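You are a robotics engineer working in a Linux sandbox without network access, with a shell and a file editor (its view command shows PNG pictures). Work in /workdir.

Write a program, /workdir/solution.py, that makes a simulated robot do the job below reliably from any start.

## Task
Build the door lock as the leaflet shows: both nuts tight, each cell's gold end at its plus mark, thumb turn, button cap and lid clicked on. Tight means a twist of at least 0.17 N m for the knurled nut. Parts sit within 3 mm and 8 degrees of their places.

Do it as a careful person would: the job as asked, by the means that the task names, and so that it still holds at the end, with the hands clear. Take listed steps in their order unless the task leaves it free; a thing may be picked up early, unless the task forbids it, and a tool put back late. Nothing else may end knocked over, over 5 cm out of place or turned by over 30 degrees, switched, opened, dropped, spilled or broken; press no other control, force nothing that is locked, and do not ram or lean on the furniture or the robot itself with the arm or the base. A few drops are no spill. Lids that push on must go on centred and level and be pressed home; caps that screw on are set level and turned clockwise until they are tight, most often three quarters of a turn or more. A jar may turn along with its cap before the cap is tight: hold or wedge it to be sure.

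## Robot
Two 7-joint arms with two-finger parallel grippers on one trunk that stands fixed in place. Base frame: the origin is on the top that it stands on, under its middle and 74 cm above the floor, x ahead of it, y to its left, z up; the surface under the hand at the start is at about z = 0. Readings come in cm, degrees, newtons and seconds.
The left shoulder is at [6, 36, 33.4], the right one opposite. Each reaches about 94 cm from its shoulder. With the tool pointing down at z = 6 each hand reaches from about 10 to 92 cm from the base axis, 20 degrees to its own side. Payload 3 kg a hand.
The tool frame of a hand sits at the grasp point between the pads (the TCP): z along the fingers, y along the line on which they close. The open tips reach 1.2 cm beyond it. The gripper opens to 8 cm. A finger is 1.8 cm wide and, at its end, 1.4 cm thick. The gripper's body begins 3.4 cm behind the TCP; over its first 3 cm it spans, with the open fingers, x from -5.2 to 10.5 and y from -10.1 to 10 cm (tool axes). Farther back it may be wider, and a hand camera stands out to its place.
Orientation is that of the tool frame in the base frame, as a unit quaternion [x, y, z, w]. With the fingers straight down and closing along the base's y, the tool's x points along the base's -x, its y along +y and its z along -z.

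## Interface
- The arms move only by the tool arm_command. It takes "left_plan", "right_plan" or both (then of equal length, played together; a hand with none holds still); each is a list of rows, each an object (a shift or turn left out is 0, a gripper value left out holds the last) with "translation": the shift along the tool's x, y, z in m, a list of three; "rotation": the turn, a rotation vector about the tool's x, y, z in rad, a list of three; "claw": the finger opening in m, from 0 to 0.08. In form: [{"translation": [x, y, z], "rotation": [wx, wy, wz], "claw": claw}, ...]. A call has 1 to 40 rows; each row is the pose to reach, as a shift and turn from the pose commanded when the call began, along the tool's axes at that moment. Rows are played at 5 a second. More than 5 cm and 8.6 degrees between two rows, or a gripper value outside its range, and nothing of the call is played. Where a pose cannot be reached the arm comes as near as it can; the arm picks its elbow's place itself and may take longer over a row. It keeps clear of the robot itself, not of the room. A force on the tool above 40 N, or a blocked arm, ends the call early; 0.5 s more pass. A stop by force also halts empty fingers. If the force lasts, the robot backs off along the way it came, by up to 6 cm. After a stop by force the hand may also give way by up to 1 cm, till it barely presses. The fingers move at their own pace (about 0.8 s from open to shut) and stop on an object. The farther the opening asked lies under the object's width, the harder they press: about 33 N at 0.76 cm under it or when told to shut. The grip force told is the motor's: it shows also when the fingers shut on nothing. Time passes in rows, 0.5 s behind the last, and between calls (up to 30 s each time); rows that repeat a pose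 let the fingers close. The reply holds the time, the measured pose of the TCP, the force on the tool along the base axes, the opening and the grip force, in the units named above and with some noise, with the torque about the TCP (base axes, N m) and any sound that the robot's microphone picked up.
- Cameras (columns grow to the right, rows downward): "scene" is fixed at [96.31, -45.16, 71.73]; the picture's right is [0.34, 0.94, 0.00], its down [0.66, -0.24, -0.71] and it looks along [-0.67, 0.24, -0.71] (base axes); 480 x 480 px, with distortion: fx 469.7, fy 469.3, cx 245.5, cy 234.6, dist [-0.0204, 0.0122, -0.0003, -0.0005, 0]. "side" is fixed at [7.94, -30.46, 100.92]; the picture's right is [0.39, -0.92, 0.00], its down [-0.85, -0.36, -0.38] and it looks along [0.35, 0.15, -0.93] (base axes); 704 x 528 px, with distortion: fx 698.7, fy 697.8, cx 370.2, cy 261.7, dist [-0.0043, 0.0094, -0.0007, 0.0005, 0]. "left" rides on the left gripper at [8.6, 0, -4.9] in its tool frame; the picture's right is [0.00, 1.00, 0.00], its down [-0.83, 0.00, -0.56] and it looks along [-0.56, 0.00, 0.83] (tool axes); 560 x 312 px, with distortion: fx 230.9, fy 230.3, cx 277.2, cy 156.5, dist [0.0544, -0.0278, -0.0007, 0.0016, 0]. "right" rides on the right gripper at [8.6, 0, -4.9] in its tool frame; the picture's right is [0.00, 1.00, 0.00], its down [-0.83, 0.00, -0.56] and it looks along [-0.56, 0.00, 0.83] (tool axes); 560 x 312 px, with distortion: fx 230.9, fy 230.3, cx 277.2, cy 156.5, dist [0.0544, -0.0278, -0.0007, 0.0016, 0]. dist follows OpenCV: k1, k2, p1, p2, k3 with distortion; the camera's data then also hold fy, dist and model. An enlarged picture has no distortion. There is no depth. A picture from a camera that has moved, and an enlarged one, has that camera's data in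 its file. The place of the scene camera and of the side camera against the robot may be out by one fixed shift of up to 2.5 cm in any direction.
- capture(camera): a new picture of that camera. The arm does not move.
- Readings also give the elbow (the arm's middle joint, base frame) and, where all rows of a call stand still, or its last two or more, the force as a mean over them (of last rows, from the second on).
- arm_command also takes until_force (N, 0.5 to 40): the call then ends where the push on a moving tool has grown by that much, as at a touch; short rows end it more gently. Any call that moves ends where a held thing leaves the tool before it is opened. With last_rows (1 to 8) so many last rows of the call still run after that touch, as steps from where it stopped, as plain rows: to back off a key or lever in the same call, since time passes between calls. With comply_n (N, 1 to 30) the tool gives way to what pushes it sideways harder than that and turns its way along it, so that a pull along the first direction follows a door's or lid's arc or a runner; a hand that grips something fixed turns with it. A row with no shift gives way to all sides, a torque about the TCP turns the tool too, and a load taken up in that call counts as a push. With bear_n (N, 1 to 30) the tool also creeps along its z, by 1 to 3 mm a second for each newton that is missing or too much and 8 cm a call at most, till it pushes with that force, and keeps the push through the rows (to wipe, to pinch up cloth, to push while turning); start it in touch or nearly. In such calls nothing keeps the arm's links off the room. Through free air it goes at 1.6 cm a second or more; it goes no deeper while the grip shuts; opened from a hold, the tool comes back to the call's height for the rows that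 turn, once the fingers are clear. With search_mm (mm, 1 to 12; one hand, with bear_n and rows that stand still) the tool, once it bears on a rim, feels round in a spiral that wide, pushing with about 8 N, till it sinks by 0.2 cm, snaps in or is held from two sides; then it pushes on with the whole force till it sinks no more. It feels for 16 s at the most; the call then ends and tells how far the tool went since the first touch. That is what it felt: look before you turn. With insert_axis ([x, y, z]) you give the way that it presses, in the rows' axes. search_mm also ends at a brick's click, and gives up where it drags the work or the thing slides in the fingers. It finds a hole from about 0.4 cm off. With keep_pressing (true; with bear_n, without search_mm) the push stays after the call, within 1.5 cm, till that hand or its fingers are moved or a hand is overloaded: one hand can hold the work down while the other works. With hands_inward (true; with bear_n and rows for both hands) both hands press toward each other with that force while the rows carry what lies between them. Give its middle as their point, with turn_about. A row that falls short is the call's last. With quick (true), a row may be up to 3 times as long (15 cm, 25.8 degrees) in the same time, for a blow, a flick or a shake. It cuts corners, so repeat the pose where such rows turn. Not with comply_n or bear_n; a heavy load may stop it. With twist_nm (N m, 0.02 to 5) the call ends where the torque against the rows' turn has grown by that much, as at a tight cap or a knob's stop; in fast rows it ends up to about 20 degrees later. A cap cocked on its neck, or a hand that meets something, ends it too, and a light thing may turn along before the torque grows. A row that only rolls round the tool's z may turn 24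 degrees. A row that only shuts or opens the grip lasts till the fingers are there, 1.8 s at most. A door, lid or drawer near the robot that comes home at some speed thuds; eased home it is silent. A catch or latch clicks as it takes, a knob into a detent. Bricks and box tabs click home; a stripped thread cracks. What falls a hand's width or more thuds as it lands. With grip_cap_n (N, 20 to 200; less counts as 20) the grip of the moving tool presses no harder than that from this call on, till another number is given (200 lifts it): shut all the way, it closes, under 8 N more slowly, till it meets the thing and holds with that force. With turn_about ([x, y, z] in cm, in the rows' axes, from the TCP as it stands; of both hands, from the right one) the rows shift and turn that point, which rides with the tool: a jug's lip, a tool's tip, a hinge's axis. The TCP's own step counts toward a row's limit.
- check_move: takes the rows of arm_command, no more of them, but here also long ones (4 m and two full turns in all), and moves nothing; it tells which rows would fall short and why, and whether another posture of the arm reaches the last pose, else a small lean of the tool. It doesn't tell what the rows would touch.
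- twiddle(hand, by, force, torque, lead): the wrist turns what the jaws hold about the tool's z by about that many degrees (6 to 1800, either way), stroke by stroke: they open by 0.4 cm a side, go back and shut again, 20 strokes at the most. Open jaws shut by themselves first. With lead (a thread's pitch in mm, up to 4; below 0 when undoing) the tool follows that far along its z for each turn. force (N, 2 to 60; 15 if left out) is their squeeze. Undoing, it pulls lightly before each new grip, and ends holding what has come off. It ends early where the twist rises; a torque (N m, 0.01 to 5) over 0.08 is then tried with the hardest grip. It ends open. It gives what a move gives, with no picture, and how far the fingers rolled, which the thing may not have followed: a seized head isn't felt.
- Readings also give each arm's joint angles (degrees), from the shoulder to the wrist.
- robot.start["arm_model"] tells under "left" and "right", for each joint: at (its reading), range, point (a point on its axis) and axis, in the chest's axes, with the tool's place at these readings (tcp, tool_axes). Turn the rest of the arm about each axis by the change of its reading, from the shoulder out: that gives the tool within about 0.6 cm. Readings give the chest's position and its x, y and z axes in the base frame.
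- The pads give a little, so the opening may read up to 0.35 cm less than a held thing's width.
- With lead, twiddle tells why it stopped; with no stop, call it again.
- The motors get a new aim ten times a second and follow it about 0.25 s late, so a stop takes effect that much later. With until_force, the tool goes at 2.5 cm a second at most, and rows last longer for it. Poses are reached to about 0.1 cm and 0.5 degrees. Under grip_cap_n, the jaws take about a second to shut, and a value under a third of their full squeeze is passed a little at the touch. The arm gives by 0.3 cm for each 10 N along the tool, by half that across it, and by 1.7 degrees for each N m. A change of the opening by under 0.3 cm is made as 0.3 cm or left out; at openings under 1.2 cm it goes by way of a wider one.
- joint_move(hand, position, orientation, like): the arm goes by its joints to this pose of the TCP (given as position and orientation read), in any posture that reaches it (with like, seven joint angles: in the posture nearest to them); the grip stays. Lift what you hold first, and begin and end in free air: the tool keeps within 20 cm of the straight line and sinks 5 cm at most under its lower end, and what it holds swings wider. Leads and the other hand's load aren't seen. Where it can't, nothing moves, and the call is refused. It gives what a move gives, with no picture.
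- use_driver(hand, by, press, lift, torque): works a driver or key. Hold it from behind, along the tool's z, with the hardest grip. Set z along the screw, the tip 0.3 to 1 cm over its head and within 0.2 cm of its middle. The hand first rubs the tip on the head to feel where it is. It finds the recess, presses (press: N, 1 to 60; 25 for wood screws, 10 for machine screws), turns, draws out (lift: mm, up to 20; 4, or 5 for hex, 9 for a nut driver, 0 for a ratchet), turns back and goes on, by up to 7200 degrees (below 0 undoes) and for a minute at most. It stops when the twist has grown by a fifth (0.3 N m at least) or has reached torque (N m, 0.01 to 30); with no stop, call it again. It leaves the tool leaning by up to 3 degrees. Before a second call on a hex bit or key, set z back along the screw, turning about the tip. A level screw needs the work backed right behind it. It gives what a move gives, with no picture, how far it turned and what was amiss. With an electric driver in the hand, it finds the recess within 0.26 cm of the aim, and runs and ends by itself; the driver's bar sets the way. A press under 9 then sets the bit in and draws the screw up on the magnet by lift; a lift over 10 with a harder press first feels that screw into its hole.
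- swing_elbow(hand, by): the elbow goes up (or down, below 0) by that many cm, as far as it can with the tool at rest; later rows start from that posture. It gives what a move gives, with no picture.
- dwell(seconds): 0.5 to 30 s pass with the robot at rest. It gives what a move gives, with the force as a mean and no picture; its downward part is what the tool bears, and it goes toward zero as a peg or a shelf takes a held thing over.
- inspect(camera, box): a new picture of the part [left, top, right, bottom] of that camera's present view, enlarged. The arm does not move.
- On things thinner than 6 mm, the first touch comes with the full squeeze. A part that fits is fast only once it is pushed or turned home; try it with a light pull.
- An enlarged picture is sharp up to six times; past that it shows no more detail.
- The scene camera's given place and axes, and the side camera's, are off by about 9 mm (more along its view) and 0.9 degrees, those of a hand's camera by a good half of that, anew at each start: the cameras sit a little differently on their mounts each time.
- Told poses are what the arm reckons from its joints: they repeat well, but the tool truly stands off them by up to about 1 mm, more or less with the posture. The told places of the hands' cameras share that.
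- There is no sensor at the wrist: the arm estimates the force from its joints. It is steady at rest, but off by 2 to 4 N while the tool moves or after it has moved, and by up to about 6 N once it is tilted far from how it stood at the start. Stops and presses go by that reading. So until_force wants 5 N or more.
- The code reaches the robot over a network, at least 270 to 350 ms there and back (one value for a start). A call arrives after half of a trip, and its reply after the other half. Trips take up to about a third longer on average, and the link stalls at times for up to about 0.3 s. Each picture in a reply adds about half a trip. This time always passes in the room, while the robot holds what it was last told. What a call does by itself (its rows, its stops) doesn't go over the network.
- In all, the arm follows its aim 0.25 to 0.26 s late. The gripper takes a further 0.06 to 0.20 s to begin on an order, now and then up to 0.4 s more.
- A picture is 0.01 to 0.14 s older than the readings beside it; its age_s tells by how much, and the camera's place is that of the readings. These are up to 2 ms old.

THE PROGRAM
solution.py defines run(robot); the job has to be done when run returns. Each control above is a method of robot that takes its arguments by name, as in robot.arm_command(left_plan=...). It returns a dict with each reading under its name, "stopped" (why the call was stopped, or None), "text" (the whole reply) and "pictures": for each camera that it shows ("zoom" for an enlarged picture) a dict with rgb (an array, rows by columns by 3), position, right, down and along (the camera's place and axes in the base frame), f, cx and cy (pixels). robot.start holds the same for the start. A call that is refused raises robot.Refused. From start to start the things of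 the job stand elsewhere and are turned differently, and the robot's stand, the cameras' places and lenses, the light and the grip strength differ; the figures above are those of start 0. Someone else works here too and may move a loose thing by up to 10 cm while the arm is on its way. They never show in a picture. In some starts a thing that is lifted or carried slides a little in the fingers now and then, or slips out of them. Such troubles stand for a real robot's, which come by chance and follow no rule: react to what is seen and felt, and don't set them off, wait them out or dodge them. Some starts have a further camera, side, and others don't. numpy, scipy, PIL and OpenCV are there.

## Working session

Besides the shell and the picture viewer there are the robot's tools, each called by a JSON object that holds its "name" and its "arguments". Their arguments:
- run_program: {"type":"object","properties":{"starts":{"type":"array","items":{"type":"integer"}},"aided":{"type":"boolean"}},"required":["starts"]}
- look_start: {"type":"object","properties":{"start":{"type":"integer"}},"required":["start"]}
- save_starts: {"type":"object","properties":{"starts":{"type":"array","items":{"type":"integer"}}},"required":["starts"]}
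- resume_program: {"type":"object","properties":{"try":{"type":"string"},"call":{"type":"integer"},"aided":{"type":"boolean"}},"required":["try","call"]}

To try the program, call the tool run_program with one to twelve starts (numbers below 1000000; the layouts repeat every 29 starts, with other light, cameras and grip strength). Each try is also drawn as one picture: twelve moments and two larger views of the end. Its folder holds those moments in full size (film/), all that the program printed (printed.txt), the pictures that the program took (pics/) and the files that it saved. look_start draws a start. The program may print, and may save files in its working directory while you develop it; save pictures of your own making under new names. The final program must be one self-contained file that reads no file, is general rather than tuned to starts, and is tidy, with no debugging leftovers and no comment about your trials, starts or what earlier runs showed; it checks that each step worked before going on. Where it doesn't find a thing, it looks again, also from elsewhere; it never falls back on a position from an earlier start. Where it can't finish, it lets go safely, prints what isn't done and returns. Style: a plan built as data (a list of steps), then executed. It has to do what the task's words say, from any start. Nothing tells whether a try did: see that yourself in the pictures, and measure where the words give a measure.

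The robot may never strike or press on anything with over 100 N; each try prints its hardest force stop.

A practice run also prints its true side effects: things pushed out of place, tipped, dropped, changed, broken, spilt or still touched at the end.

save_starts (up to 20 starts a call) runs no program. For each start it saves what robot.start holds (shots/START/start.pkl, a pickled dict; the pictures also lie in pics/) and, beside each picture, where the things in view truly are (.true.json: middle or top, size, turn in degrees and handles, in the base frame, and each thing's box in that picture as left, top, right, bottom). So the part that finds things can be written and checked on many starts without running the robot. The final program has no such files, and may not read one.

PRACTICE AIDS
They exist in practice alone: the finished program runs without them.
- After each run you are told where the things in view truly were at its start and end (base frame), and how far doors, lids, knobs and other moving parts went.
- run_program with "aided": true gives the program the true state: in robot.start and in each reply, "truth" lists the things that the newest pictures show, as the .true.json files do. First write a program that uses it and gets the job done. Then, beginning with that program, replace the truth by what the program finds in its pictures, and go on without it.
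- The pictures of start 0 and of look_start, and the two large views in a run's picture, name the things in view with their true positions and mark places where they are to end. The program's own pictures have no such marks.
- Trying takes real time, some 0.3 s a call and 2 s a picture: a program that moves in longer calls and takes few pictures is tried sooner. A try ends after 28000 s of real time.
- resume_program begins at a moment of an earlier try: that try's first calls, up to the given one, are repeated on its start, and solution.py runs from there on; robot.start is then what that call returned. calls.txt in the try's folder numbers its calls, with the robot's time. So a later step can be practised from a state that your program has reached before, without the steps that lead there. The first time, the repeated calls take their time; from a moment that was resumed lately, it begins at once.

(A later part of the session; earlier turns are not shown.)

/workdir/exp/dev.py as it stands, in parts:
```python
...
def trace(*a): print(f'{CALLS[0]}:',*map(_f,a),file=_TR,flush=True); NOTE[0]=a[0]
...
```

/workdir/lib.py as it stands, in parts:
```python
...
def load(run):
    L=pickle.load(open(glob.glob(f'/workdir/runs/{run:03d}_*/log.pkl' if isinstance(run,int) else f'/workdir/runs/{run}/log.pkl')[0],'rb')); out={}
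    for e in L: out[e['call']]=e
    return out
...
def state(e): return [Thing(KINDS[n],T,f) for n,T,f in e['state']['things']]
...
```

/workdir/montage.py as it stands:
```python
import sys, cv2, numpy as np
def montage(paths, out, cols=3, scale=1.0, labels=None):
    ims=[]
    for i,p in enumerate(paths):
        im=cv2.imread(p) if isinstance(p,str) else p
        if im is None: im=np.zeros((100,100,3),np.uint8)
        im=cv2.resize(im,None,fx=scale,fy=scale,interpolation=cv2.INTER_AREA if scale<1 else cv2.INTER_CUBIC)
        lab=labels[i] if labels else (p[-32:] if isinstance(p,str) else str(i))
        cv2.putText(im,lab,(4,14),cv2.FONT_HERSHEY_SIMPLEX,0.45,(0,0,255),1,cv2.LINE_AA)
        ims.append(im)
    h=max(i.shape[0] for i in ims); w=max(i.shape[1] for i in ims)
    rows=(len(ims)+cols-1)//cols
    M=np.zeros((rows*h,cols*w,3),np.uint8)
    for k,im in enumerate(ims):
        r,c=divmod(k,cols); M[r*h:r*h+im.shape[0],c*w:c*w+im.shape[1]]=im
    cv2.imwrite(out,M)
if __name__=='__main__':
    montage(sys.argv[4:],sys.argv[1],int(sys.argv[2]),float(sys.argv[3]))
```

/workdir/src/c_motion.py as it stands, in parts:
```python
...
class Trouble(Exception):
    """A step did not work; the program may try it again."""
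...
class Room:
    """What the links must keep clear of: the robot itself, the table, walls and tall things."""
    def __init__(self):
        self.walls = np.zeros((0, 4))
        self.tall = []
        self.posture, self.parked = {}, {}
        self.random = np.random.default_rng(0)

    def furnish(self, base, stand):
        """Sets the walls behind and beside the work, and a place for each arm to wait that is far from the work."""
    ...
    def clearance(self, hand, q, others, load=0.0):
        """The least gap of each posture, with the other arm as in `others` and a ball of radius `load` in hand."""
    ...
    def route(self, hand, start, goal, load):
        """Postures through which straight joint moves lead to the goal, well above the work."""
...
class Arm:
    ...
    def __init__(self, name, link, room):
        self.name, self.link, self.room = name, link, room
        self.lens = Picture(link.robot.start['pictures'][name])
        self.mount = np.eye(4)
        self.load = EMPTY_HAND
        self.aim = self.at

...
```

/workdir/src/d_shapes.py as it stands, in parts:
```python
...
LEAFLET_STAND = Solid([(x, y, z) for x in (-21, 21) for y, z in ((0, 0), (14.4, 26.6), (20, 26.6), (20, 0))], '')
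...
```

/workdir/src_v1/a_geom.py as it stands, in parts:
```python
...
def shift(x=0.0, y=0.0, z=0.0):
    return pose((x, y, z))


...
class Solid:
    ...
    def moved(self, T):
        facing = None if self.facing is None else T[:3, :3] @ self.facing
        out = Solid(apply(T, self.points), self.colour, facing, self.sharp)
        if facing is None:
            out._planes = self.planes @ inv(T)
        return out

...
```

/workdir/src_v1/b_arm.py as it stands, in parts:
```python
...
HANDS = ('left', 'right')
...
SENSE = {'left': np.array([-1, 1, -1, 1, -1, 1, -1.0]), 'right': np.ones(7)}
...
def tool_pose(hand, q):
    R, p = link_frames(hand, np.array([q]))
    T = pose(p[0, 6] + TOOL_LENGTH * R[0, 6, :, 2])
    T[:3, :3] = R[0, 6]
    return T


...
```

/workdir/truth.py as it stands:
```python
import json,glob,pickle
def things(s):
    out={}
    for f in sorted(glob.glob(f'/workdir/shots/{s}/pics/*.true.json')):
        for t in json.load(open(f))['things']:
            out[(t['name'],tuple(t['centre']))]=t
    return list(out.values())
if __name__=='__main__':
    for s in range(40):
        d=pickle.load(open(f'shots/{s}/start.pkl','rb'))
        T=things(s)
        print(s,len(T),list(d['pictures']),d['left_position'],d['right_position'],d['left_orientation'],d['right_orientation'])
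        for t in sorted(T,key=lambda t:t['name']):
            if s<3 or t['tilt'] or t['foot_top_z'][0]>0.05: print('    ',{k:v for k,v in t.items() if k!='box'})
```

{"name": "run_program", "arguments": {"starts": [1,2,3,4,7,8,12,16,19,21,28,34], "aided": true}}

```text
start 1: the program ran to its end; ended at 88 s after 71 calls; force stops 0; side effects: none; picture: runs/014_start1/film.png
truly, at the start (base frame, cm): dead bolt middle [31.1, -42.2, 0.7], turned -89.0 degrees; round buzzer middle [39.6, -33.0, 0.7], turned 2.0 degrees; worm motor middle [27.3, 12.5, 0.9], turned 42.0 degrees; large gear middle [20.4, 3.7, 0.8], turned 124.0 degrees; small gear middle [39.6, -9.5, 0.8], turned 177.0 degrees; circuit board middle [38.7, 2.7, 0.8], turned 80.0 degrees; lock cover middle [54.1, -60.4, 2.3], turned 11.0 degrees; teal cell middle [28.4, -3.9, 0.7], turned 77.0 degrees; teal cell middle [37.2, -4.5, 0.7], turned -136.0 degrees; teal cell middle [51.6, -13.3, 0.7], turned 99.0 degrees; teal cell middle [44.5, -17.8, 1.2], turned -90.0 degrees; knurled nut middle [33.0, -50.2, 0.7], turned 138.0 degrees; knurled nut middle [26.9, -62.4, 0.7], turned 78.0 degrees; thumb turn middle [40.0, -55.2, 1.1], turned -4.0 degrees; red button cap middle [43.9, -36.3, 0.6], turned 168.0 degrees; battery lid middle [47.0, -28.1, 1.6], turned -129.0 degrees
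truly, at the end (base frame, cm): dead bolt middle [31.1, -42.2, 0.7], turned -89.0 degrees; round buzzer middle [39.6, -33.0, 0.7], turned 2.0 degrees; worm motor middle [27.3, 12.5, 0.9], turned 42.0 degrees; large gear middle [20.4, 3.7, 0.8], turned 124.0 degrees; small gear middle [39.6, -9.5, 0.8], turned 177.0 degrees; circuit board middle [38.7, 2.7, 0.8], turned 80.0 degrees; lock cover middle [54.1, -60.4, 2.3], turned 11.0 degrees; teal cell middle [28.4, -3.9, 0.7], turned 77.0 degrees; teal cell middle [37.2, -4.5, 0.7], turned -136.0 degrees; teal cell middle [51.6, -13.3, 0.7], turned 99.0 degrees; teal cell middle [44.5, -17.8, 1.2], turned -90.0 degrees; knurled nut middle [33.0, -50.2, 0.7], turned 138.0 degrees; knurled nut middle [26.9, -62.4, 0.7], turned 78.0 degrees; thumb turn middle [40.0, -55.2, 1.1], turned -4.0 degrees; red button cap middle [43.9, -36.3, 0.6], turned 168.0 degrees; battery lid middle [47.0, -28.1, 1.6], turned -129.0 degrees
DONE [1.0, -1.0, 1.0, -1.0] [] 85.2 cpu 8.883496141

start 2: the program ran to its end; ended at 152 s after 133 calls; force stops 0; side effects: none; picture: runs/014_start2/film.png
truly, at the start (base frame, cm): dead bolt middle [21.8, -61.5, 0.7], turned -125.0 degrees; round buzzer middle [18.7, -31.4, 0.7], turned 175.0 degrees; worm motor middle [30.6, -2.1, 0.9], turned 19.0 degrees; large gear middle [59.3, 3.3, 0.8], turned -114.0 degrees; small gear middle [26.0, 11.9, 0.8], turned -86.0 degrees; circuit board middle [15.5, -11.0, 0.8], turned 27.0 degrees; lock cover middle [44.9, -53.8, 2.3], turned -138.0 degrees; teal cell middle [41.8, -7.0, 0.7], turned -175.0 degrees; teal cell middle [42.8, 3.1, 0.7], turned 175.0 degrees; teal cell middle [44.5, -14.0, 1.2], turned -90.0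 degrees; teal cell middle [50.5, -11.1, 0.7], turned 17.0 degrees; knurled nut middle [25.0, -45.7, 0.7], turned 124.0 degrees; knurled nut middle [32.0, -54.8, 0.7], turned 45.0 degrees; thumb turn middle [30.9, -39.7, 1.1], turned -89.0 degrees; red button cap middle [37.6, -38.7, 0.6], turned 97.0 degrees; battery lid middle [45.9, -39.2, 1.6], turned -162.0 degrees
truly, at the end (base frame, cm): dead bolt middle [21.8, -61.5, 0.7], turned -125.0 degrees; round buzzer middle [18.7, -31.4, 0.7], turned 175.0 degrees; worm motor middle [30.6, -2.1, 0.9], turned 19.0 degrees; large gear middle [59.3, 3.3, 0.8], turned -114.0 degrees; small gear middle [26.0, 11.9, 0.8], turned -86.0 degrees; circuit board middle [15.5, -11.0, 0.8], turned 27.0 degrees; lock cover middle [44.9, -53.8, 2.3], turned -138.0 degrees; teal cell middle [41.8, -7.0, 0.7], turned -175.0 degrees; teal cell middle [42.8, 3.1, 0.7], turned 175.0 degrees; teal cell middle [44.5, -14.0, 1.2], turned -90.0 degrees; teal cell middle [50.5, -11.1, 0.7], turned 17.0 degrees; knurled nut middle [25.0, -45.7, 0.7], turned 124.0 degrees; knurled nut middle [32.0, -54.8, 0.7], turned 45.0 degrees; thumb turn middle [30.9, -39.7, 1.1], turned -89.0 degrees; red button cap middle [37.6, -38.7, 0.6], turned 97.0 degrees; battery lid middle [45.9, -39.2, 1.6], turned -162.0 degrees
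DONE [1.0, -1.0, 1.0, -1.0] [] 150.8 cpu 14.758670081

start 3: the program ran to its end; ended at 26 s after 28 calls; force stops 0; side effects: none; picture: runs/014_start3/film.png
truly, at the start (base frame, cm): dead bolt middle [30.8, -29.8, 0.7], turned -49.0 degrees; round buzzer middle [50.1, -40.6, 0.7], turned -43.0 degrees; worm motor middle [33.1, 8.4, 0.9], turned 131.0 degrees; large gear middle [18.9, 19.6, 0.8], turned 84.0 degrees; small gear middle [36.2, -8.4, 0.8], turned -33.0 degrees; circuit board middle [12.3, -23.3, 0.8], turned 77.0 degrees; lock cover middle [65.8, -31.5, 2.3], turned -5.0 degrees; teal cell middle [20.3, -1.2, 0.7], turned 82.0 degrees; teal cell middle [15.0, -5.9, 0.7], turned 78.0 degrees; teal cell middle [41.0, 4.9, 0.7], turned -176.0 degrees; teal cell middle [37.0, -2.3, 1.2], turned -45.0 degrees; knurled nut middle [48.2, -18.7, 0.7], turned -37.0 degrees; knurled nut middle [50.5, -34.1, 0.7], turned -94.0 degrees; thumb turn middle [58.1, -15.0, 1.1], turned 91.0 degrees; red button cap middle [45.8, -27.5, 0.6], turned -56.0 degrees; battery lid middle [43.8, -6.1, 1.6], turned -48.0 degrees
truly, at the end (base frame, cm): dead bolt middle [30.8, -29.8, 0.7], turned -49.0 degrees; worm motor middle [33.1, 8.4, 0.9], turned 131.0 degrees; large gear middle [18.9, 19.6, 0.8], turned 84.0 degrees; small gear middle [36.2, -8.4, 0.8], turned -33.0 degrees; circuit board middle [12.3, -23.3, 0.8], turned 77.0 degrees; lock cover middle [65.8, -31.5, 2.3], turned -5.0 degrees; teal cell middle [20.3, -1.2, 0.7], turned 82.0 degrees; teal cell middle [15.0, -5.9, 0.7], turned 78.0 degrees; teal cell middle [41.0, 4.9, 0.7], turned -176.0 degrees; teal cell middle [37.0, -2.3, 1.2], turned -45.0 degrees;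 knurled nut middle [48.2, -18.7, 0.7], turned -37.0 degrees; knurled nut middle [50.5, -34.1, 0.7], turned -94.0 degrees; thumb turn middle [58.1, -15.0, 1.1], turned 91.0 degrees; red button cap middle [45.8, -27.5, 0.6], turned -56.0 degrees; battery lid middle [43.8, -6.1, 1.6], turned -48.0 degrees; cell rest middle [32.9, 1.8, 0.5], turned -45.0 degrees
Traceback (most recent call last):
  File "solution.py", line 1653, in run
    plus=b.survey()
  File "solution.py", line 1338, in survey
    raise Trouble(f'the {arm.name} camera does not show the base clearly')
<run_path>.Trouble: the right camera does not show the base clearly

start 4: the program ran to its end; ended at 23 s after 22 calls; force stops 0; side effects: none; picture: runs/014_start4/film.png
truly, at the start (base frame, cm): dead bolt middle [19.5, -25.3, 0.7], turned 77.0 degrees; round buzzer middle [32.1, -28.9, 0.7], turned 165.0 degrees; worm motor middle [12.2, 4.1, 0.9], turned -170.0 degrees; large gear middle [21.3, 6.4, 0.8], turned -167.0 degrees; small gear middle [19.5, -0.7, 0.8], turned 171.0 degrees; circuit board middle [14.2, -5.3, 0.8], turned -35.0 degrees; lock cover middle [57.8, -45.5, 2.3], turned -67.0 degrees; teal cell middle [15.1, 13.9, 0.7], turned 26.0 degrees; teal cell middle [30.8, -1.8, 0.7], turned 101.0 degrees; teal cell middle [33.1, 11.5, 0.7], turned -91.0 degrees; teal cell middle [42.0, 3.6, 0.7], turned 23.0 degrees; knurled nut middle [41.7, -30.1, 0.7], turned -23.0 degrees; knurled nut middle [43.8, -25.4, 0.7], turned -99.0 degrees; thumb turn middle [56.2, -25.6, 1.1], turned 17.0 degrees; red button cap middle [55.1, -11.4, 0.6], turned -105.0 degrees; battery lid middle [45.2, -8.4, 1.6], turned 73.0 degrees
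truly, at the end (base frame, cm): dead bolt middle [19.5, -25.3, 0.7], turned 77.0 degrees; round buzzer middle [32.1, -28.9, 0.7], turned 165.0 degrees; worm motor middle [12.2, 4.1, 0.9], turned -170.0 degrees; large gear middle [21.3, 6.4, 0.8], turned -167.0 degrees; small gear middle [19.5, -0.7, 0.8], turned 171.0 degrees; circuit board middle [14.2, -5.3, 0.8], turned -35.0 degrees; lock cover middle [57.8, -45.5, 2.3], turned -67.0 degrees; teal cell middle [15.1, 13.9, 0.7], turned 26.0 degrees; teal cell middle [30.8, -1.8, 0.7], turned 101.0 degrees; teal cell middle [33.1, 11.5, 0.7], turned -91.0 degrees; teal cell middle [42.0, 3.6, 0.7], turned 23.0 degrees; knurled nut middle [41.7, -30.1, 0.7], turned -23.0 degrees; knurled nut middle [43.8, -25.4, 0.7], turned -99.0 degrees; thumb turn middle [56.2, -25.6, 1.1], turned 17.0 degrees; red button cap middle [55.1, -11.4, 0.6], turned -105.0 degrees; battery lid middle [45.2, -8.4, 1.6], turned 73.0 degrees
Traceback (most recent call last):
  File "solution.py", line 1653, in run
    plus=b.survey()
  File "solution.py", line 1338, in survey
    raise Trouble(f'the {arm.name} camera does not show the base clearly')
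<run_path>.Trouble: the right camera does not show the base clearly

start 7: the program ran to its end; ended at 30 s after 28 calls; force stops 0; side effects: none; picture: runs/014_start7/film.png
truly, at the start (base frame, cm): dead bolt middle [38.8, -33.8, 0.7], turned -28.0 degrees; round buzzer middle [52.3, -20.9, 0.7], turned -135.0 degrees; worm motor middle [18.2, 17.3, 0.9], turned -96.0 degrees; large gear middle [22.4, -26.3, 0.8], turned -3.0 degrees; small gear middle [16.6, -19.5, 0.8], turned -60.0 degrees; circuit board middle [18.8, 7.9, 0.8], turned 44.0 degrees; lock cover middle [71.1, -28.1, 2.3], turned -157.0 degrees; teal cell middle [27.6, 12.7, 0.7], turned -16.0 degrees; teal cell middle [22.0, 2.8, 0.7], turned 167.0 degrees; teal cell middle [35.7, 1.1, 1.2], turned -39.0 degrees; teal cell middle [38.9, 7.7, 0.7], turned -153.0 degrees; knurled nut middle [47.3, -30.5, 0.7], turned -26.0 degrees; knurled nut middle [52.6, -33.0, 0.7], turned -25.0 degrees; thumb turn middle [48.7, -23.6, 1.1], turned 66.0 degrees; red button cap middle [47.1, -14.9, 0.6], turned 132.0 degrees; battery lid middle [44.3, -8.4, 1.6], turned 50.0 degrees
truly, at the end (base frame, cm): dead bolt middle [38.8, -33.8, 0.7], turned -28.0 degrees; round buzzer middle [52.3, -20.9, 0.7], turned -135.0 degrees; worm motor middle [18.2, 17.3, 0.9], turned -96.0 degrees; large gear middle [22.4, -26.3, 0.8], turned -3.0 degrees; small gear middle [16.6, -19.5, 0.8], turned -60.0 degrees; circuit board middle [18.8, 7.9, 0.8], turned 44.0 degrees; lock cover middle [71.1, -28.1, 2.3], turned -157.0 degrees; teal cell middle [27.6, 12.7, 0.7], turned -16.0 degrees; teal cell middle [22.0, 2.8, 0.7], turned 167.0 degrees; teal cell middle [35.7, 1.1, 1.2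], turned -39.0 degrees; teal cell middle [38.9, 7.7, 0.7], turned -153.0 degrees; knurled nut middle [47.3, -30.5, 0.7], turned -26.0 degrees; knurled nut middle [52.6, -33.0, 0.7], turned -25.0 degrees; thumb turn middle [48.7, -23.6, 1.1], turned 66.0 degrees; red button cap middle [47.1, -14.9, 0.6], turned 132.0 degrees; battery lid middle [44.3, -8.4, 1.6], turned 50.0 degrees
Traceback (most recent call last):
  File "solution.py", line 1653, in run
    plus=b.survey()
  File "solution.py", line 1338, in survey
    raise Trouble(f'the {arm.name} camera does not show the base clearly')
<run_path>.Trouble: the right camera does not show the base clearly

start 8: the program ran to its end; ended at 31 s after 33 calls; force stops 0; side effects: none; picture: runs/014_start8/film.png
truly, at the start (base frame, cm): dead bolt middle [36.0, 4.2, 0.7], turned -16.0 degrees; round buzzer middle [24.2, 2.6, 0.7], turned -96.0 degrees; worm motor middle [26.0, 36.2, 0.9], turned -33.0 degrees; large gear middle [51.2, 46.1, 0.8], turned 149.0 degrees; small gear middle [39.8, 37.0, 0.8], turned 121.0 degrees; circuit board middle [70.8, 37.2, 0.8], turned 158.0 degrees; lock cover middle [19.1, 18.9, 2.3], turned -157.0 degrees; teal cell middle [56.3, 43.0, 0.7], turned 149.0 degrees; teal cell middle [63.9, 21.5, 0.7], turned 122.0 degrees; teal cell middle [48.4, 37.7, 0.7], turned -133.0 degrees; teal cell middle [59.7, 16.5, 0.7], turned 19.0 degrees; knurled nut middle [28.9, 7.8, 0.7], turned -87.0 degrees; knurled nut middle [25.5, -10.3, 0.7], turned 136.0 degrees; thumb turn middle [28.3, -1.3, 1.1], turned 120.0 degrees; red button cap middle [52.0, 8.1, 0.6], turned -104.0 degrees; battery lid middle [48.2, 13.9, 1.6], turned -136.0 degrees
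truly, at the end (base frame, cm): dead bolt middle [36.0, 4.2, 0.7], turned -16.0 degrees; round buzzer middle [24.2, 2.6, 0.7], turned -96.0 degrees; worm motor middle [26.0, 36.2, 0.9], turned -33.0 degrees; large gear middle [51.2, 46.1, 0.8], turned 149.0 degrees; small gear middle [39.8, 37.0, 0.8], turned 121.0 degrees; circuit board middle [70.8, 37.2, 0.8], turned 158.0 degrees; lock cover middle [19.1, 18.9, 2.3], turned -157.0 degrees; teal cell middle [56.3, 43.0, 0.7], turned 149.0 degrees; teal cell middle [63.9, 21.5, 0.7], turned 122.0 degrees; teal cell middle [48.4, 37.7, 0.7], turned -133.0 degrees; teal cell middle [59.7, 16.5, 0.7], turned 19.0 degrees; knurled nut middle [28.9, 7.8, 0.7], turned -87.0 degrees; knurled nut middle [25.5, -10.3, 0.7], turned 136.0 degrees; thumb turn middle [28.3, -1.3, 1.1], turned 120.0 degrees; red button cap middle [52.0, 8.1, 0.6], turned -104.0 degrees; battery lid middle [48.2, 13.9, 1.6], turned -136.0 degrees
Traceback (most recent call last):
  File "solution.py", line 1653, in run
    plus=b.survey()
  File "solution.py", line 1338, in survey
    raise Trouble(f'the {arm.name} camera does not show the base clearly')
<run_path>.Trouble: the left camera does not show the base clearly

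start 12: the program ran to its end; ended at 29 s after 26 calls; force stops 0; side effects: none; picture: runs/014_start12/film.png
truly, at the start (base frame, cm): dead bolt middle [38.4, -35.6, 0.7], turned 47.0 degrees; round buzzer middle [47.7, 0.2, 0.7], turned -138.0 degrees; worm motor middle [10.4, -6.7, 0.9], turned -162.0 degrees; large gear middle [16.9, 14.8, 0.8], turned -55.0 degrees; small gear middle [11.0, 12.4, 0.8], turned 123.0 degrees; circuit board middle [31.0, 22.4, 0.8], turned 6.0 degrees; lock cover middle [68.6, -31.9, 2.3], turned 61.0 degrees; teal cell middle [35.5, 10.1, 0.7], turned -89.0 degrees; teal cell middle [23.7, 8.6, 0.7], turned -8.0 degrees; teal cell middle [31.4, -2.2, 0.7], turned 97.0 degrees; teal cell middle [37.0, -2.3, 1.2], turned -45.0 degrees; knurled nut middle [31.9, -35.8, 0.7], turned -82.0 degrees; knurled nut middle [45.9, -35.9, 0.7], turned -67.0 degrees; thumb turn middle [48.3, -25.0, 1.1], turned 113.0 degrees; red button cap middle [46.0, -17.9, 0.6], turned -136.0 degrees; battery lid middle [44.8, -7.8, 1.6], turned -49.0 degrees
truly, at the end (base frame, cm): dead bolt middle [38.4, -35.6, 0.7], turned 47.0 degrees; round buzzer middle [47.7, 0.2, 0.7], turned -138.0 degrees; worm motor middle [10.4, -6.7, 0.9], turned -162.0 degrees; large gear middle [16.9, 14.8, 0.8], turned -55.0 degrees; small gear middle [11.0, 12.4, 0.8], turned 123.0 degrees; circuit board middle [31.0, 22.4, 0.8], turned 6.0 degrees; lock cover middle [68.6, -31.9, 2.3], turned 61.0 degrees; teal cell middle [35.5, 10.1, 0.7], turned -89.0 degrees; teal cell middle [23.7, 8.6, 0.7], turned -8.0 degrees; teal cell middle [31.4, -2.2, 0.7], turned 97.0 degrees; teal cell middle [37.0, -2.3, 1.2], turned -45.0 degrees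; knurled nut middle [31.9, -35.8, 0.7], turned -82.0 degrees; knurled nut middle [45.9, -35.9, 0.7], turned -67.0 degrees; thumb turn middle [48.3, -25.0, 1.1], turned 113.0 degrees; red button cap middle [46.0, -17.9, 0.6], turned -136.0 degrees; battery lid middle [44.8, -7.8, 1.6], turned -49.0 degrees
Traceback (most recent call last):
  File "solution.py", line 1653, in run
    plus=b.survey()
  File "solution.py", line 1338, in survey
    raise Trouble(f'the {arm.name} camera does not show the base clearly')
<run_path>.Trouble: the right camera does not show the base clearly

start 16: the program ran to its end; ended at 32 s after 12 calls; force stops 0; side effects: none; picture: runs/014_start16/film.png
truly, at the start (base frame, cm): dead bolt middle [22.6, 16.9, 0.7], turned 93.0 degrees; round buzzer middle [44.2, 15.8, 0.7], turned -15.0 degrees; worm motor middle [40.3, 51.1, 0.9], turned -20.0 degrees; large gear middle [65.4, 33.0, 0.8], turned -76.0 degrees; small gear middle [54.9, 35.7, 0.8], turned -67.0 degrees; circuit board middle [67.2, 48.2, 0.8], turned -146.0 degrees; lock cover middle [15.9, -6.6, 2.3], turned 40.0 degrees; teal cell middle [68.4, 24.6, 0.7], turned 173.0 degrees; teal cell middle [61.6, 17.7, 0.7], turned 13.0 degrees; teal cell middle [57.2, 15.7, 0.7], turned 37.0 degrees; teal cell middle [51.7, 20.4, 1.2], turned -126.0 degrees; knurled nut middle [23.8, 7.6, 0.7], turned -59.0 degrees; knurled nut middle [32.5, 5.9, 0.7], turned -121.0 degrees; thumb turn middle [40.6, -3.6, 1.1], turned 59.0 degrees; red button cap middle [44.0, 2.5, 0.6], turned 13.0 degrees; battery lid middle [50.8, 9.3, 1.6], turned -42.0 degrees
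truly, at the end (base frame, cm): dead bolt middle [22.6, 16.9, 0.7], turned 93.0 degrees; round buzzer middle [44.2, 15.8, 0.7], turned -15.0 degrees; worm motor middle [40.3, 51.1, 0.9], turned -20.0 degrees; large gear middle [65.4, 33.0, 0.8], turned -76.0 degrees; small gear middle [54.9, 35.7, 0.8], turned -67.0 degrees; circuit board middle [67.2, 48.2, 0.8], turned -146.0 degrees; lock cover middle [15.9, -6.6, 2.3], turned 40.0 degrees; teal cell middle [68.4, 24.6, 0.7], turned 173.0 degrees; teal cell middle [61.6, 17.7, 0.7], turned 13.0 degrees; teal cell middle [57.2, 15.7, 0.7], turned 37.0 degrees; teal cell middle [51.7, 20.4, 1.2], turned -126.0 degrees; knurled nut middle [23.8, 7.6, 0.7], turned -59.0 degrees; knurled nut middle [32.5, 5.9, 0.7], turned -121.0 degrees; thumb turn middle [40.6, -3.6, 1.1], turned 59.0 degrees; red button cap middle [44.0, 2.5, 0.6], turned 13.0 degrees; battery lid middle [50.8, 9.3, 1.6], turned -42.0 degrees
Traceback (most recent call last):
  File "solution.py", line 1653, in run
    plus=b.survey()
  File "solution.py", line 1338, in survey
    raise Trouble(f'the {arm.name} camera does not show the base clearly')
<run_path>.Trouble: the left camera does not show the base clearly

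start 19: the program ran to its end; ended at 24 s after 23 calls; force stops 0; side effects: none; picture: runs/014_start19/film.png
truly, at the start (base frame, cm): dead bolt middle [60.4, -17.7, 0.7], turned -33.0 degrees; round buzzer middle [56.1, -10.6, 0.7], turned 27.0 degrees; worm motor middle [10.5, 3.6, 0.9], turned 26.0 degrees; large gear middle [20.4, -20.1, 0.8], turned -82.0 degrees; small gear middle [33.0, 8.4, 0.8], turned 113.0 degrees; circuit board middle [13.9, 12.7, 0.8], turned 104.0 degrees; lock cover middle [70.6, -32.3, 2.3], turned -91.0 degrees; teal cell middle [30.8, 14.6, 0.7], turned -114.0 degrees; teal cell middle [18.2, 6.5, 0.7], turned 131.0 degrees; teal cell middle [29.7, 0.6, 1.2], turned -50.0 degrees; teal cell middle [32.1, -2.3, 1.2], turned -50.0 degrees; knurled nut middle [50.8, -35.5, 0.7], turned 23.0 degrees; knurled nut middle [47.7, -40.4, 0.7], turned 167.0 degrees; thumb turn middle [47.7, -21.8, 1.1], turned -148.0 degrees; red button cap middle [44.4, -26.6, 0.6], turned 51.0 degrees; battery lid middle [46.2, -6.2, 1.6], turned 16.0 degrees
truly, at the end (base frame, cm): dead bolt middle [60.4, -17.7, 0.7], turned -33.0 degrees; round buzzer middle [56.1, -10.6, 0.7], turned 27.0 degrees; worm motor middle [10.5, 3.6, 0.9], turned 26.0 degrees; large gear middle [20.4, -20.1, 0.8], turned -82.0 degrees; small gear middle [33.0, 8.4, 0.8], turned 113.0 degrees; circuit board middle [13.9, 12.7, 0.8], turned 104.0 degrees; lock cover middle [70.6, -32.3, 2.3], turned -91.0 degrees; teal cell middle [30.8, 14.6, 0.7], turned -114.0 degrees; teal cell middle [18.2, 6.5, 0.7], turned 131.0 degrees; teal cell middle [29.7, 0.6, 1.2], turned -50.0 degrees; teal cell middle [32.1, -2.3, 1.2], turned -50.0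 degrees; knurled nut middle [50.8, -35.5, 0.7], turned 23.0 degrees; knurled nut middle [47.7, -40.4, 0.7], turned 167.0 degrees; thumb turn middle [47.7, -21.8, 1.1], turned -148.0 degrees; red button cap middle [44.4, -26.6, 0.6], turned 51.0 degrees; battery lid middle [46.2, -6.2, 1.6], turned 16.0 degrees
Traceback (most recent call last):
  File "solution.py", line 1653, in run
    plus=b.survey()
  File "solution.py", line 1338, in survey
    raise Trouble(f'the {arm.name} camera does not show the base clearly')
<run_path>.Trouble: the right camera does not show the base clearly

start 21: the program ran to its end; ended at 40 s after 35 calls; force stops 0; side effects: none; picture: runs/014_start21/film.png
truly, at the start (base frame, cm): dead bolt middle [40.7, -46.2, 0.7], turned 145.0 degrees; round buzzer middle [44.8, -15.3, 0.7], turned 19.0 degrees; worm motor middle [9.5, -13.0, 0.9], turned 154.0 degrees; large gear middle [18.6, -7.0, 0.8], turned 86.0 degrees; small gear middle [17.8, 17.8, 0.8], turned -172.0 degrees; circuit board middle [24.2, 12.5, 0.8], turned 30.0 degrees; lock cover middle [77.4, -20.3, 2.3], turned -147.0 degrees; teal cell middle [18.1, 4.7, 0.7], turned 13.0 degrees; teal cell middle [24.1, 0.6, 0.7], turned -136.0 degrees; teal cell middle [42.3, -1.4, 0.7], turned -41.0 degrees; teal cell middle [34.9, -7.1, 0.7], turned -134.0 degrees; knurled nut middle [38.4, -36.9, 0.7], turned -157.0 degrees; knurled nut middle [44.2, -34.5, 0.7], turned -25.0 degrees; thumb turn middle [53.4, -22.3, 1.1], turned 63.0 degrees; red button cap middle [42.9, -29.2, 0.6], turned -138.0 degrees; battery lid middle [48.7, -6.0, 1.6], turned 126.0 degrees
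truly, at the end (base frame, cm): dead bolt middle [40.7, -46.2, 0.7], turned 145.0 degrees; round buzzer middle [44.8, -15.3, 0.7], turned 19.0 degrees; worm motor middle [9.5, -13.0, 0.9], turned 154.0 degrees; large gear middle [18.6, -7.0, 0.8], turned 86.0 degrees; small gear middle [17.8, 17.8, 0.8], turned -172.0 degrees; circuit board middle [24.2, 12.5, 0.8], turned 30.0 degrees; lock cover middle [77.4, -20.3, 2.3], turned -147.0 degrees; teal cell middle [18.1, 4.7, 0.7], turned 13.0 degrees; teal cell middle [24.1, 0.6, 0.7], turned -136.0 degrees; teal cell middle [42.3, -1.4, 0.7], turned -41.0 degrees; teal cell middle [34.9, -7.1, 0.7], turned -134.0 degrees; knurled nut middle [38.4, -36.9, 0.7], turned -157.0 degrees; knurled nut middle [44.2, -34.5, 0.7], turned -25.0 degrees; thumb turn middle [53.4, -22.3, 1.1], turned 63.0 degrees; red button cap middle [42.9, -29.2, 0.6], turned -138.0 degrees; battery lid middle [48.7, -6.0, 1.6], turned 126.0 degrees
Traceback (most recent call last):
  File "solution.py", line 1653, in run
    plus=b.survey()
  File "solution.py", line 1338, in survey
    raise Trouble(f'the {arm.name} camera does not show the base clearly')
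<run_path>.Trouble: the right camera does not show the base clearly

start 28: the program ran to its end; ended at 113 s after 94 calls; force stops 0; side effects: none; picture: runs/014_start28/film.png
truly, at the start (base frame, cm): dead bolt middle [11.8, -20.5, 0.7], turned -121.0 degrees; round buzzer middle [22.9, -44.9, 0.7], turned -160.0 degrees; worm motor middle [27.0, -5.3, 0.9], turned -30.0 degrees; large gear middle [40.7, 6.6, 0.8], turned 57.0 degrees; small gear middle [51.5, 0.6, 0.8], turned -179.0 degrees; circuit board middle [41.1, -0.6, 0.8], turned -157.0 degrees; lock cover middle [45.3, -64.2, 2.3], turned 84.0 degrees; teal cell middle [41.5, -12.5, 0.7], turned -171.0 degrees; teal cell middle [50.6, -9.8, 0.7], turned -31.0 degrees; teal cell middle [51.4, -20.5, 0.7], turned -81.0 degrees; teal cell middle [44.6, -18.3, 1.2], turned -83.0 degrees; knurled nut middle [32.8, -49.0, 0.7], turned -153.0 degrees; knurled nut middle [17.6, -55.5, 0.7], turned 59.0 degrees; thumb turn middle [38.0, -50.3, 1.1], turned -92.0 degrees; red button cap middle [39.2, -29.3, 0.6], turned 129.0 degrees; battery lid middle [47.6, -30.3, 1.6], turned 26.0 degrees
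truly, at the end (base frame, cm): dead bolt middle [11.8, -20.5, 0.7], turned -121.0 degrees; round buzzer middle [22.9, -44.9, 0.7], turned -160.0 degrees; worm motor middle [27.0, -5.3, 0.9], turned -30.0 degrees; large gear middle [40.7, 6.6, 0.8], turned 57.0 degrees; small gear middle [51.5, 0.6, 0.8], turned -179.0 degrees; circuit board middle [41.1, -0.6, 0.8], turned -157.0 degrees; lock cover middle [45.3, -64.2, 2.3], turned 84.0 degrees; teal cell middle [41.5, -12.5, 0.7], turned -171.0 degrees; teal cell middle [50.6, -9.8, 0.7], turned -31.0 degrees; teal cell middle [51.4, -20.5, 0.7], turned -81.0 degrees; teal cell middle [44.6, -18.3, 1.2], turned -83.0 degrees; knurled nut middle [32.8, -49.0, 0.7], turned -153.0 degrees; thumb turn middle [38.0, -50.3, 1.1], turned -92.0 degrees; red button cap middle [39.2, -29.3, 0.6], turned 129.0 degrees; battery lid middle [47.6, -30.3, 1.6], turned 26.0 degrees; cell rest middle [43.9, -12.5, 0.5], turned -83.0 degrees
DONE [1.0, -1.0, 1.0, -1.0] [] 111.8 cpu 10.743288921000001

start 34: the program ran to its end; ended at 24 s after 22 calls; force stops 0; side effects: none; picture: runs/014_start34/film.png
truly, at the start (base frame, cm): dead bolt middle [25.7, -27.6, 0.7], turned -170.0 degrees; round buzzer middle [35.3, -35.4, 0.7], turned -143.0 degrees; worm motor middle [16.1, -20.1, 0.9], turned -51.0 degrees; large gear middle [18.9, 9.1, 0.8], turned -148.0 degrees; small gear middle [22.7, 0.6, 0.8], turned -98.0 degrees; circuit board middle [25.8, -6.7, 0.8], turned -124.0 degrees; lock cover middle [68.0, -29.0, 2.3], turned 51.0 degrees; teal cell middle [25.0, 15.4, 0.7], turned -158.0 degrees; teal cell middle [36.3, 7.7, 0.7], turned -103.0 degrees; teal cell middle [34.6, -2.6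, 1.2], turned -57.0 degrees; teal cell middle [41.9, 2.2, 0.7], turned 179.0 degrees; knurled nut middle [56.1, -33.4, 0.7], turned 43.0 degrees; knurled nut middle [47.8, -34.3, 0.7], turned -7.0 degrees; thumb turn middle [62.5, -18.1, 1.1], turned 46.0 degrees; red button cap middle [51.7, -25.8, 0.6], turned 157.0 degrees; battery lid middle [50.4, -13.2, 1.6], turned -94.0 degrees
truly, at the end (base frame, cm): dead bolt middle [25.7, -27.6, 0.7], turned -170.0 degrees; round buzzer middle [35.3, -35.4, 0.7], turned -143.0 degrees; worm motor middle [16.1, -20.1, 0.9], turned -51.0 degrees; large gear middle [18.9, 9.1, 0.8], turned -148.0 degrees; small gear middle [22.7, 0.6, 0.8], turned -98.0 degrees; circuit board middle [25.8, -6.7, 0.8], turned -124.0 degrees; lock cover middle [68.0, -29.0, 2.3], turned 51.0 degrees; teal cell middle [25.0, 15.4, 0.7], turned -158.0 degrees; teal cell middle [36.3, 7.7, 0.7], turned -103.0 degrees; teal cell middle [34.6, -2.6, 1.2], turned -57.0 degrees; teal cell middle [41.9, 2.2, 0.7], turned 179.0 degrees; knurled nut middle [56.1, -33.4, 0.7], turned 43.0 degrees; knurled nut middle [47.8, -34.3, 0.7], turned -7.0 degrees; thumb turn middle [62.5, -18.1, 1.1], turned 46.0 degrees; red button cap middle [51.7, -25.8, 0.6], turned 157.0 degrees; battery lid middle [50.4, -13.2, 1.6], turned -94.0 degrees
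Traceback (most recent call last):
  File "solution.py", line 1653, in run
    plus=b.survey()
  File "solution.py", line 1338, in survey
    raise Trouble(f'the {arm.name} camera does not show the base clearly')
<run_path>.Trouble: the right camera does not show the base clearly
```

```bash
cd /workdir; for s in 3 4 16 8 1; do echo "== $s"; grep -v "examine\|hit\|station" runs/014_start$s/trace.txt | cut -c1-200 | head -14; done; grep -h "leaflet \[[-0-9]" runs/014_*/trace.txt
```

```text
== 3
0: base [0.39, 0.43, 0.87, 0.89]
5: locate base [([-1.3, -2.1, 1.1], 0.7, 0.88), ([2.2, -2.4, 1.0], 0.41, 0.56)]
5: locate leaflet [([2.2, 0.8, 0.2], 0.78, 0.66), ([7.1, 1.3, 2.0], 0.36, 0.56), ([-1.1, 14.2, -9.2], 0.28, 0.38)]
5: leaflet [2.16 26.78 0.00 0.00 0.00 0.20]
8: locate base [([0.2, 0.6, -0.4], 0.81, 0.65), ([2.4, 0.6, -0.5], 0.48, 0.47)]
11: calibrated left [0.18 0.13 1.48 0.16 0.93 0.03] [31.28 -16.37 0.00] -44.92 -0.09 0.64 0.87 [0.75 -0.75 0.75 -0.75]
== 4
0: base [0.3, 0.38, 0.62, 0.91]
4: locate base [([-0.0, -0.3, 3.2], 0.78, 0.88), ([9.6, 8.3, 1.2], 0.11, 0.28)]
4: locate leaflet [([-0.7, 0.5, 0.1], 0.85, 0.71), ([15.1, 0.5, 0.4], 0.48, 0.5), ([9.0, 7.2, -1.4], 0.65, 0.37)]
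4: leaflet [-0.68 26.49 0.00 0.00 0.00 0.12]
7: locate base [([0.0, -0.2, -0.4], 0.85, 0.63)]
10: calibrated left [-0.25 -0.00 1.59 -0.00 -0.14 0.29] [31.35 -16.39 0.00] -44.88 -0.03 0.65 0.91 [0.75 -0.75 0.75 -0.75]
== 16
0: base [0.39, 0.41, 0.73, 0.87]
6: locate base [([-2.7, -1.0, 1.8], 0.71, 0.79)]
6: locate leaflet [([5.3, -0.0, 1.8], 0.3, 0.59), ([12.5, -0.2, -5.4], 0.19, 0.51), ([2.4, 12.0, -3.6], 0.35, 0.38)]
6: base [0.39, 0.41, 0.73, 0.79]
12: locate base [([0.6, -1.2, -1.5], 0.76, 0.91)]
12: locate leaflet [([0.6, -0.6, 4.4], 0.58, 0.71), ([13.8, 0.0, 0.0], 0.31, 0.57), ([-1.6, 0.5, 1.4], 0.52, 0.56)]
12: leaflet [0.61 25.42 0.00 0.00 0.00 4.41]
== 8
0: base [0.34, 0.55, 0.76, 0.83]
5: locate base [([0.2, -0.1, -0.0], 0.77, 0.81), ([3.9, -0.3, -0.2], 0.38, 0.52)]
5: locate leaflet [([2.0, 0.5, 2.7], 0.98, 0.64), ([8.9, 0.8, 2.4], 0.52, 0.52), ([0.4, 11.4, 12.8], 0.31, 0.38)]
5: leaflet [2.00 26.51 0.00 0.00 0.00 2.72]
8: locate base [([0.3, 0.2, -0.4], 0.83, 0.77), ([2.5, 0.1, -0.4], 0.46, 0.59)]
11: calibrated right [0.18 0.23 1.34 -0.01 -0.03 0.31] [40.15 25.33 0.00] -134.98 -0.07 0.62 0.90 [0.75 -0.75 0.75 -0.75]
== 1
0: base [0.41, 0.42, 0.82, 0.91]
4: locate base [([-0.4, 0.1, 0.1], 0.84, 0.9)]
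4: locate leaflet [([0.2, -0.1, 0.2], 0.97, 0.68), ([5.5, 0.4, 0.1], 0.71, 0.61), ([-5.9, 0.4, 0.2], 0.47, 0.52)]
4: leaflet [0.20 25.90 0.00 0.00 0.00 0.16]
7: locate base [([0.4, 0.1, 0.3], 0.83, 0.86)]
10: calibrated right [-0.28 -0.44 1.18 -0.13 0.37 -0.24] [30.50 -23.85 -0.00] -90.15 -0.08 0.78 0.89 [0.75 -0.75 0.58 -0.75]
32: locate base [([-0.1, -0.1, 0.4], 0.8, 0.91)]
35: calibrated left [0.13 -0.04 0.37 -0.43 -0.25 0.05] [30.47 -23.81 0.00] -89.94 -0.07 0.72 0.90 [0.75 -0.75 0.75 -0.75]
4: leaflet [0.20 25.90 0.00 0.00 0.00 0.16]
5: leaflet [0.89 26.17 0.00 0.00 0.00 0.59]
12: leaflet [0.61 25.42 0.00 0.00 0.00 4.41]
4: leaflet [3.31 25.53 0.00 0.00 0.00 -0.30]
4: leaflet [2.45 26.90 0.00 0.00 0.00 2.18]
18: leaflet [0.93 26.47 0.00 0.00 0.00 0.72]
12: leaflet [-0.04 26.27 0.00 0.00 0.00 -0.06]
5: leaflet [2.16 26.78 0.00 0.00 0.00 0.20]
5: leaflet [0.31 25.72 0.00 0.00 0.00 0.19]
4: leaflet [-0.68 26.49 0.00 0.00 0.00 0.12]
5: leaflet [0.16 25.86 0.00 0.00 0.00 0.02]
5: leaflet [2.00 26.51 0.00 0.00 0.00 2.72]
```

```bash
cd /workdir; cat >> exp/dev.py <<'E'
def _tinit(self,*a): Exception.__init__(self,*a); trace('   !! trouble:',*a)
Trouble.__init__=_tinit
E
cat > t_ref.py <<'E'
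from lib import *
for run in ('014_start3','014_start16','014_start8'):
  L=load(run); e=L[max(L)]
  room=Room()
  for h in HANDS: room.posture[h]=np.array(e['read'][h+'_joint angles'])*SENSE[h]; print(h,room.posture[h],e['read'][h+'_position'])
  B=state(e)[0].at
  room.furnish(B,LEAFLET_STAND.moved(B@shift(1,26)))
  for h in HANDS:
    print(h,'parked',room.parked[h].round(),tool_pose(h,room.parked[h])[:3,3].round(), room.clearance(h,np.array([room.posture[h],room.parked[h]]),room.posture,4))
    t=time.time()
    try: print(np.round(room.route(h,room.posture[h],room.parked[h],4)),time.time()-t)
    except Trouble as x: print(x,time.time()-t)
E
python t_ref.py; cat runs/014_start16/calls.txt
```

```text
left [-57.4  41.9  -5.3  82.7  -5.1  84.3 -15.4] [32.93, -19.19, 14.4]
right [-130.5  -29.9   -3.4  124.8   -1.8   85.2    1.7] [-21.67, -63.68, 49.03]
left parked [-135.  -44.    0.  140.    0.   84.    0.] [-17.  13.  45.] [8.11373892 0.66805148]
no free way for the left arm 9.91804814338684
right parked [-135.  -30.    0.  125.    0.   85.    0.] [-22. -64.  49.] [8.11373892 7.88621945]
[[-135.  -30.    0.  125.    0.   85.    0.]] 0.0011515617370605469
left [-12.2   7.5  -5.  104.2 -13.5  94.9 -27.1] [52.13, 16.58, 35.33]
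right [ 28.9 -19.9   0.7  84.9   0.3 114.9  -0.3] [38.17, -17.47, 68.93]
left parked [135. -30.   0. 125.   0.  85.   0.] [-22.  64.  49.] [10.88230758 11.29951685]
[[135. -30.   0. 125.   0.  85.   0.]] 0.003304004669189453
right parked [135. -44.   0. 140.   0.  84.   0.] [-17. -13.  45.] [1.20125439 1.40252664]
no free way for the right arm 10.186955451965332
left [130.7 -30.1   3.4 125.    1.6  85.   -1.5] [-21.7, 63.63, 49.06]
right [  77.7   25.8  -17.1  119.   -12.7    7.8 -149. ] [38.04, 23.48, 18.38]
left parked [135. -30.   0. 125.   0.  85.   0.] [-22.  64.  49.] [11.29951685 11.29951685]
[[135. -30.   0. 125.   0.  85.   0.]] 0.0011601448059082031
right parked [135. -44.   0. 140.   0.  84.   0.] [-17. -13.  45.] [11.10750284  0.70962477]
no free way for the right arm 8.921634674072266
1 3.0 s joint_move
2 5.5 s joint_move
3 7.7 s joint_move
4 11.1 s joint_move
5 14.5 s joint_move
6 14.8 s capture
7 18.6 s joint_move
8 21.6 s joint_move
9 24.8 s joint_move
10 27.8 s joint_move
11 30.9 s joint_move
12 31.3 s capture
```

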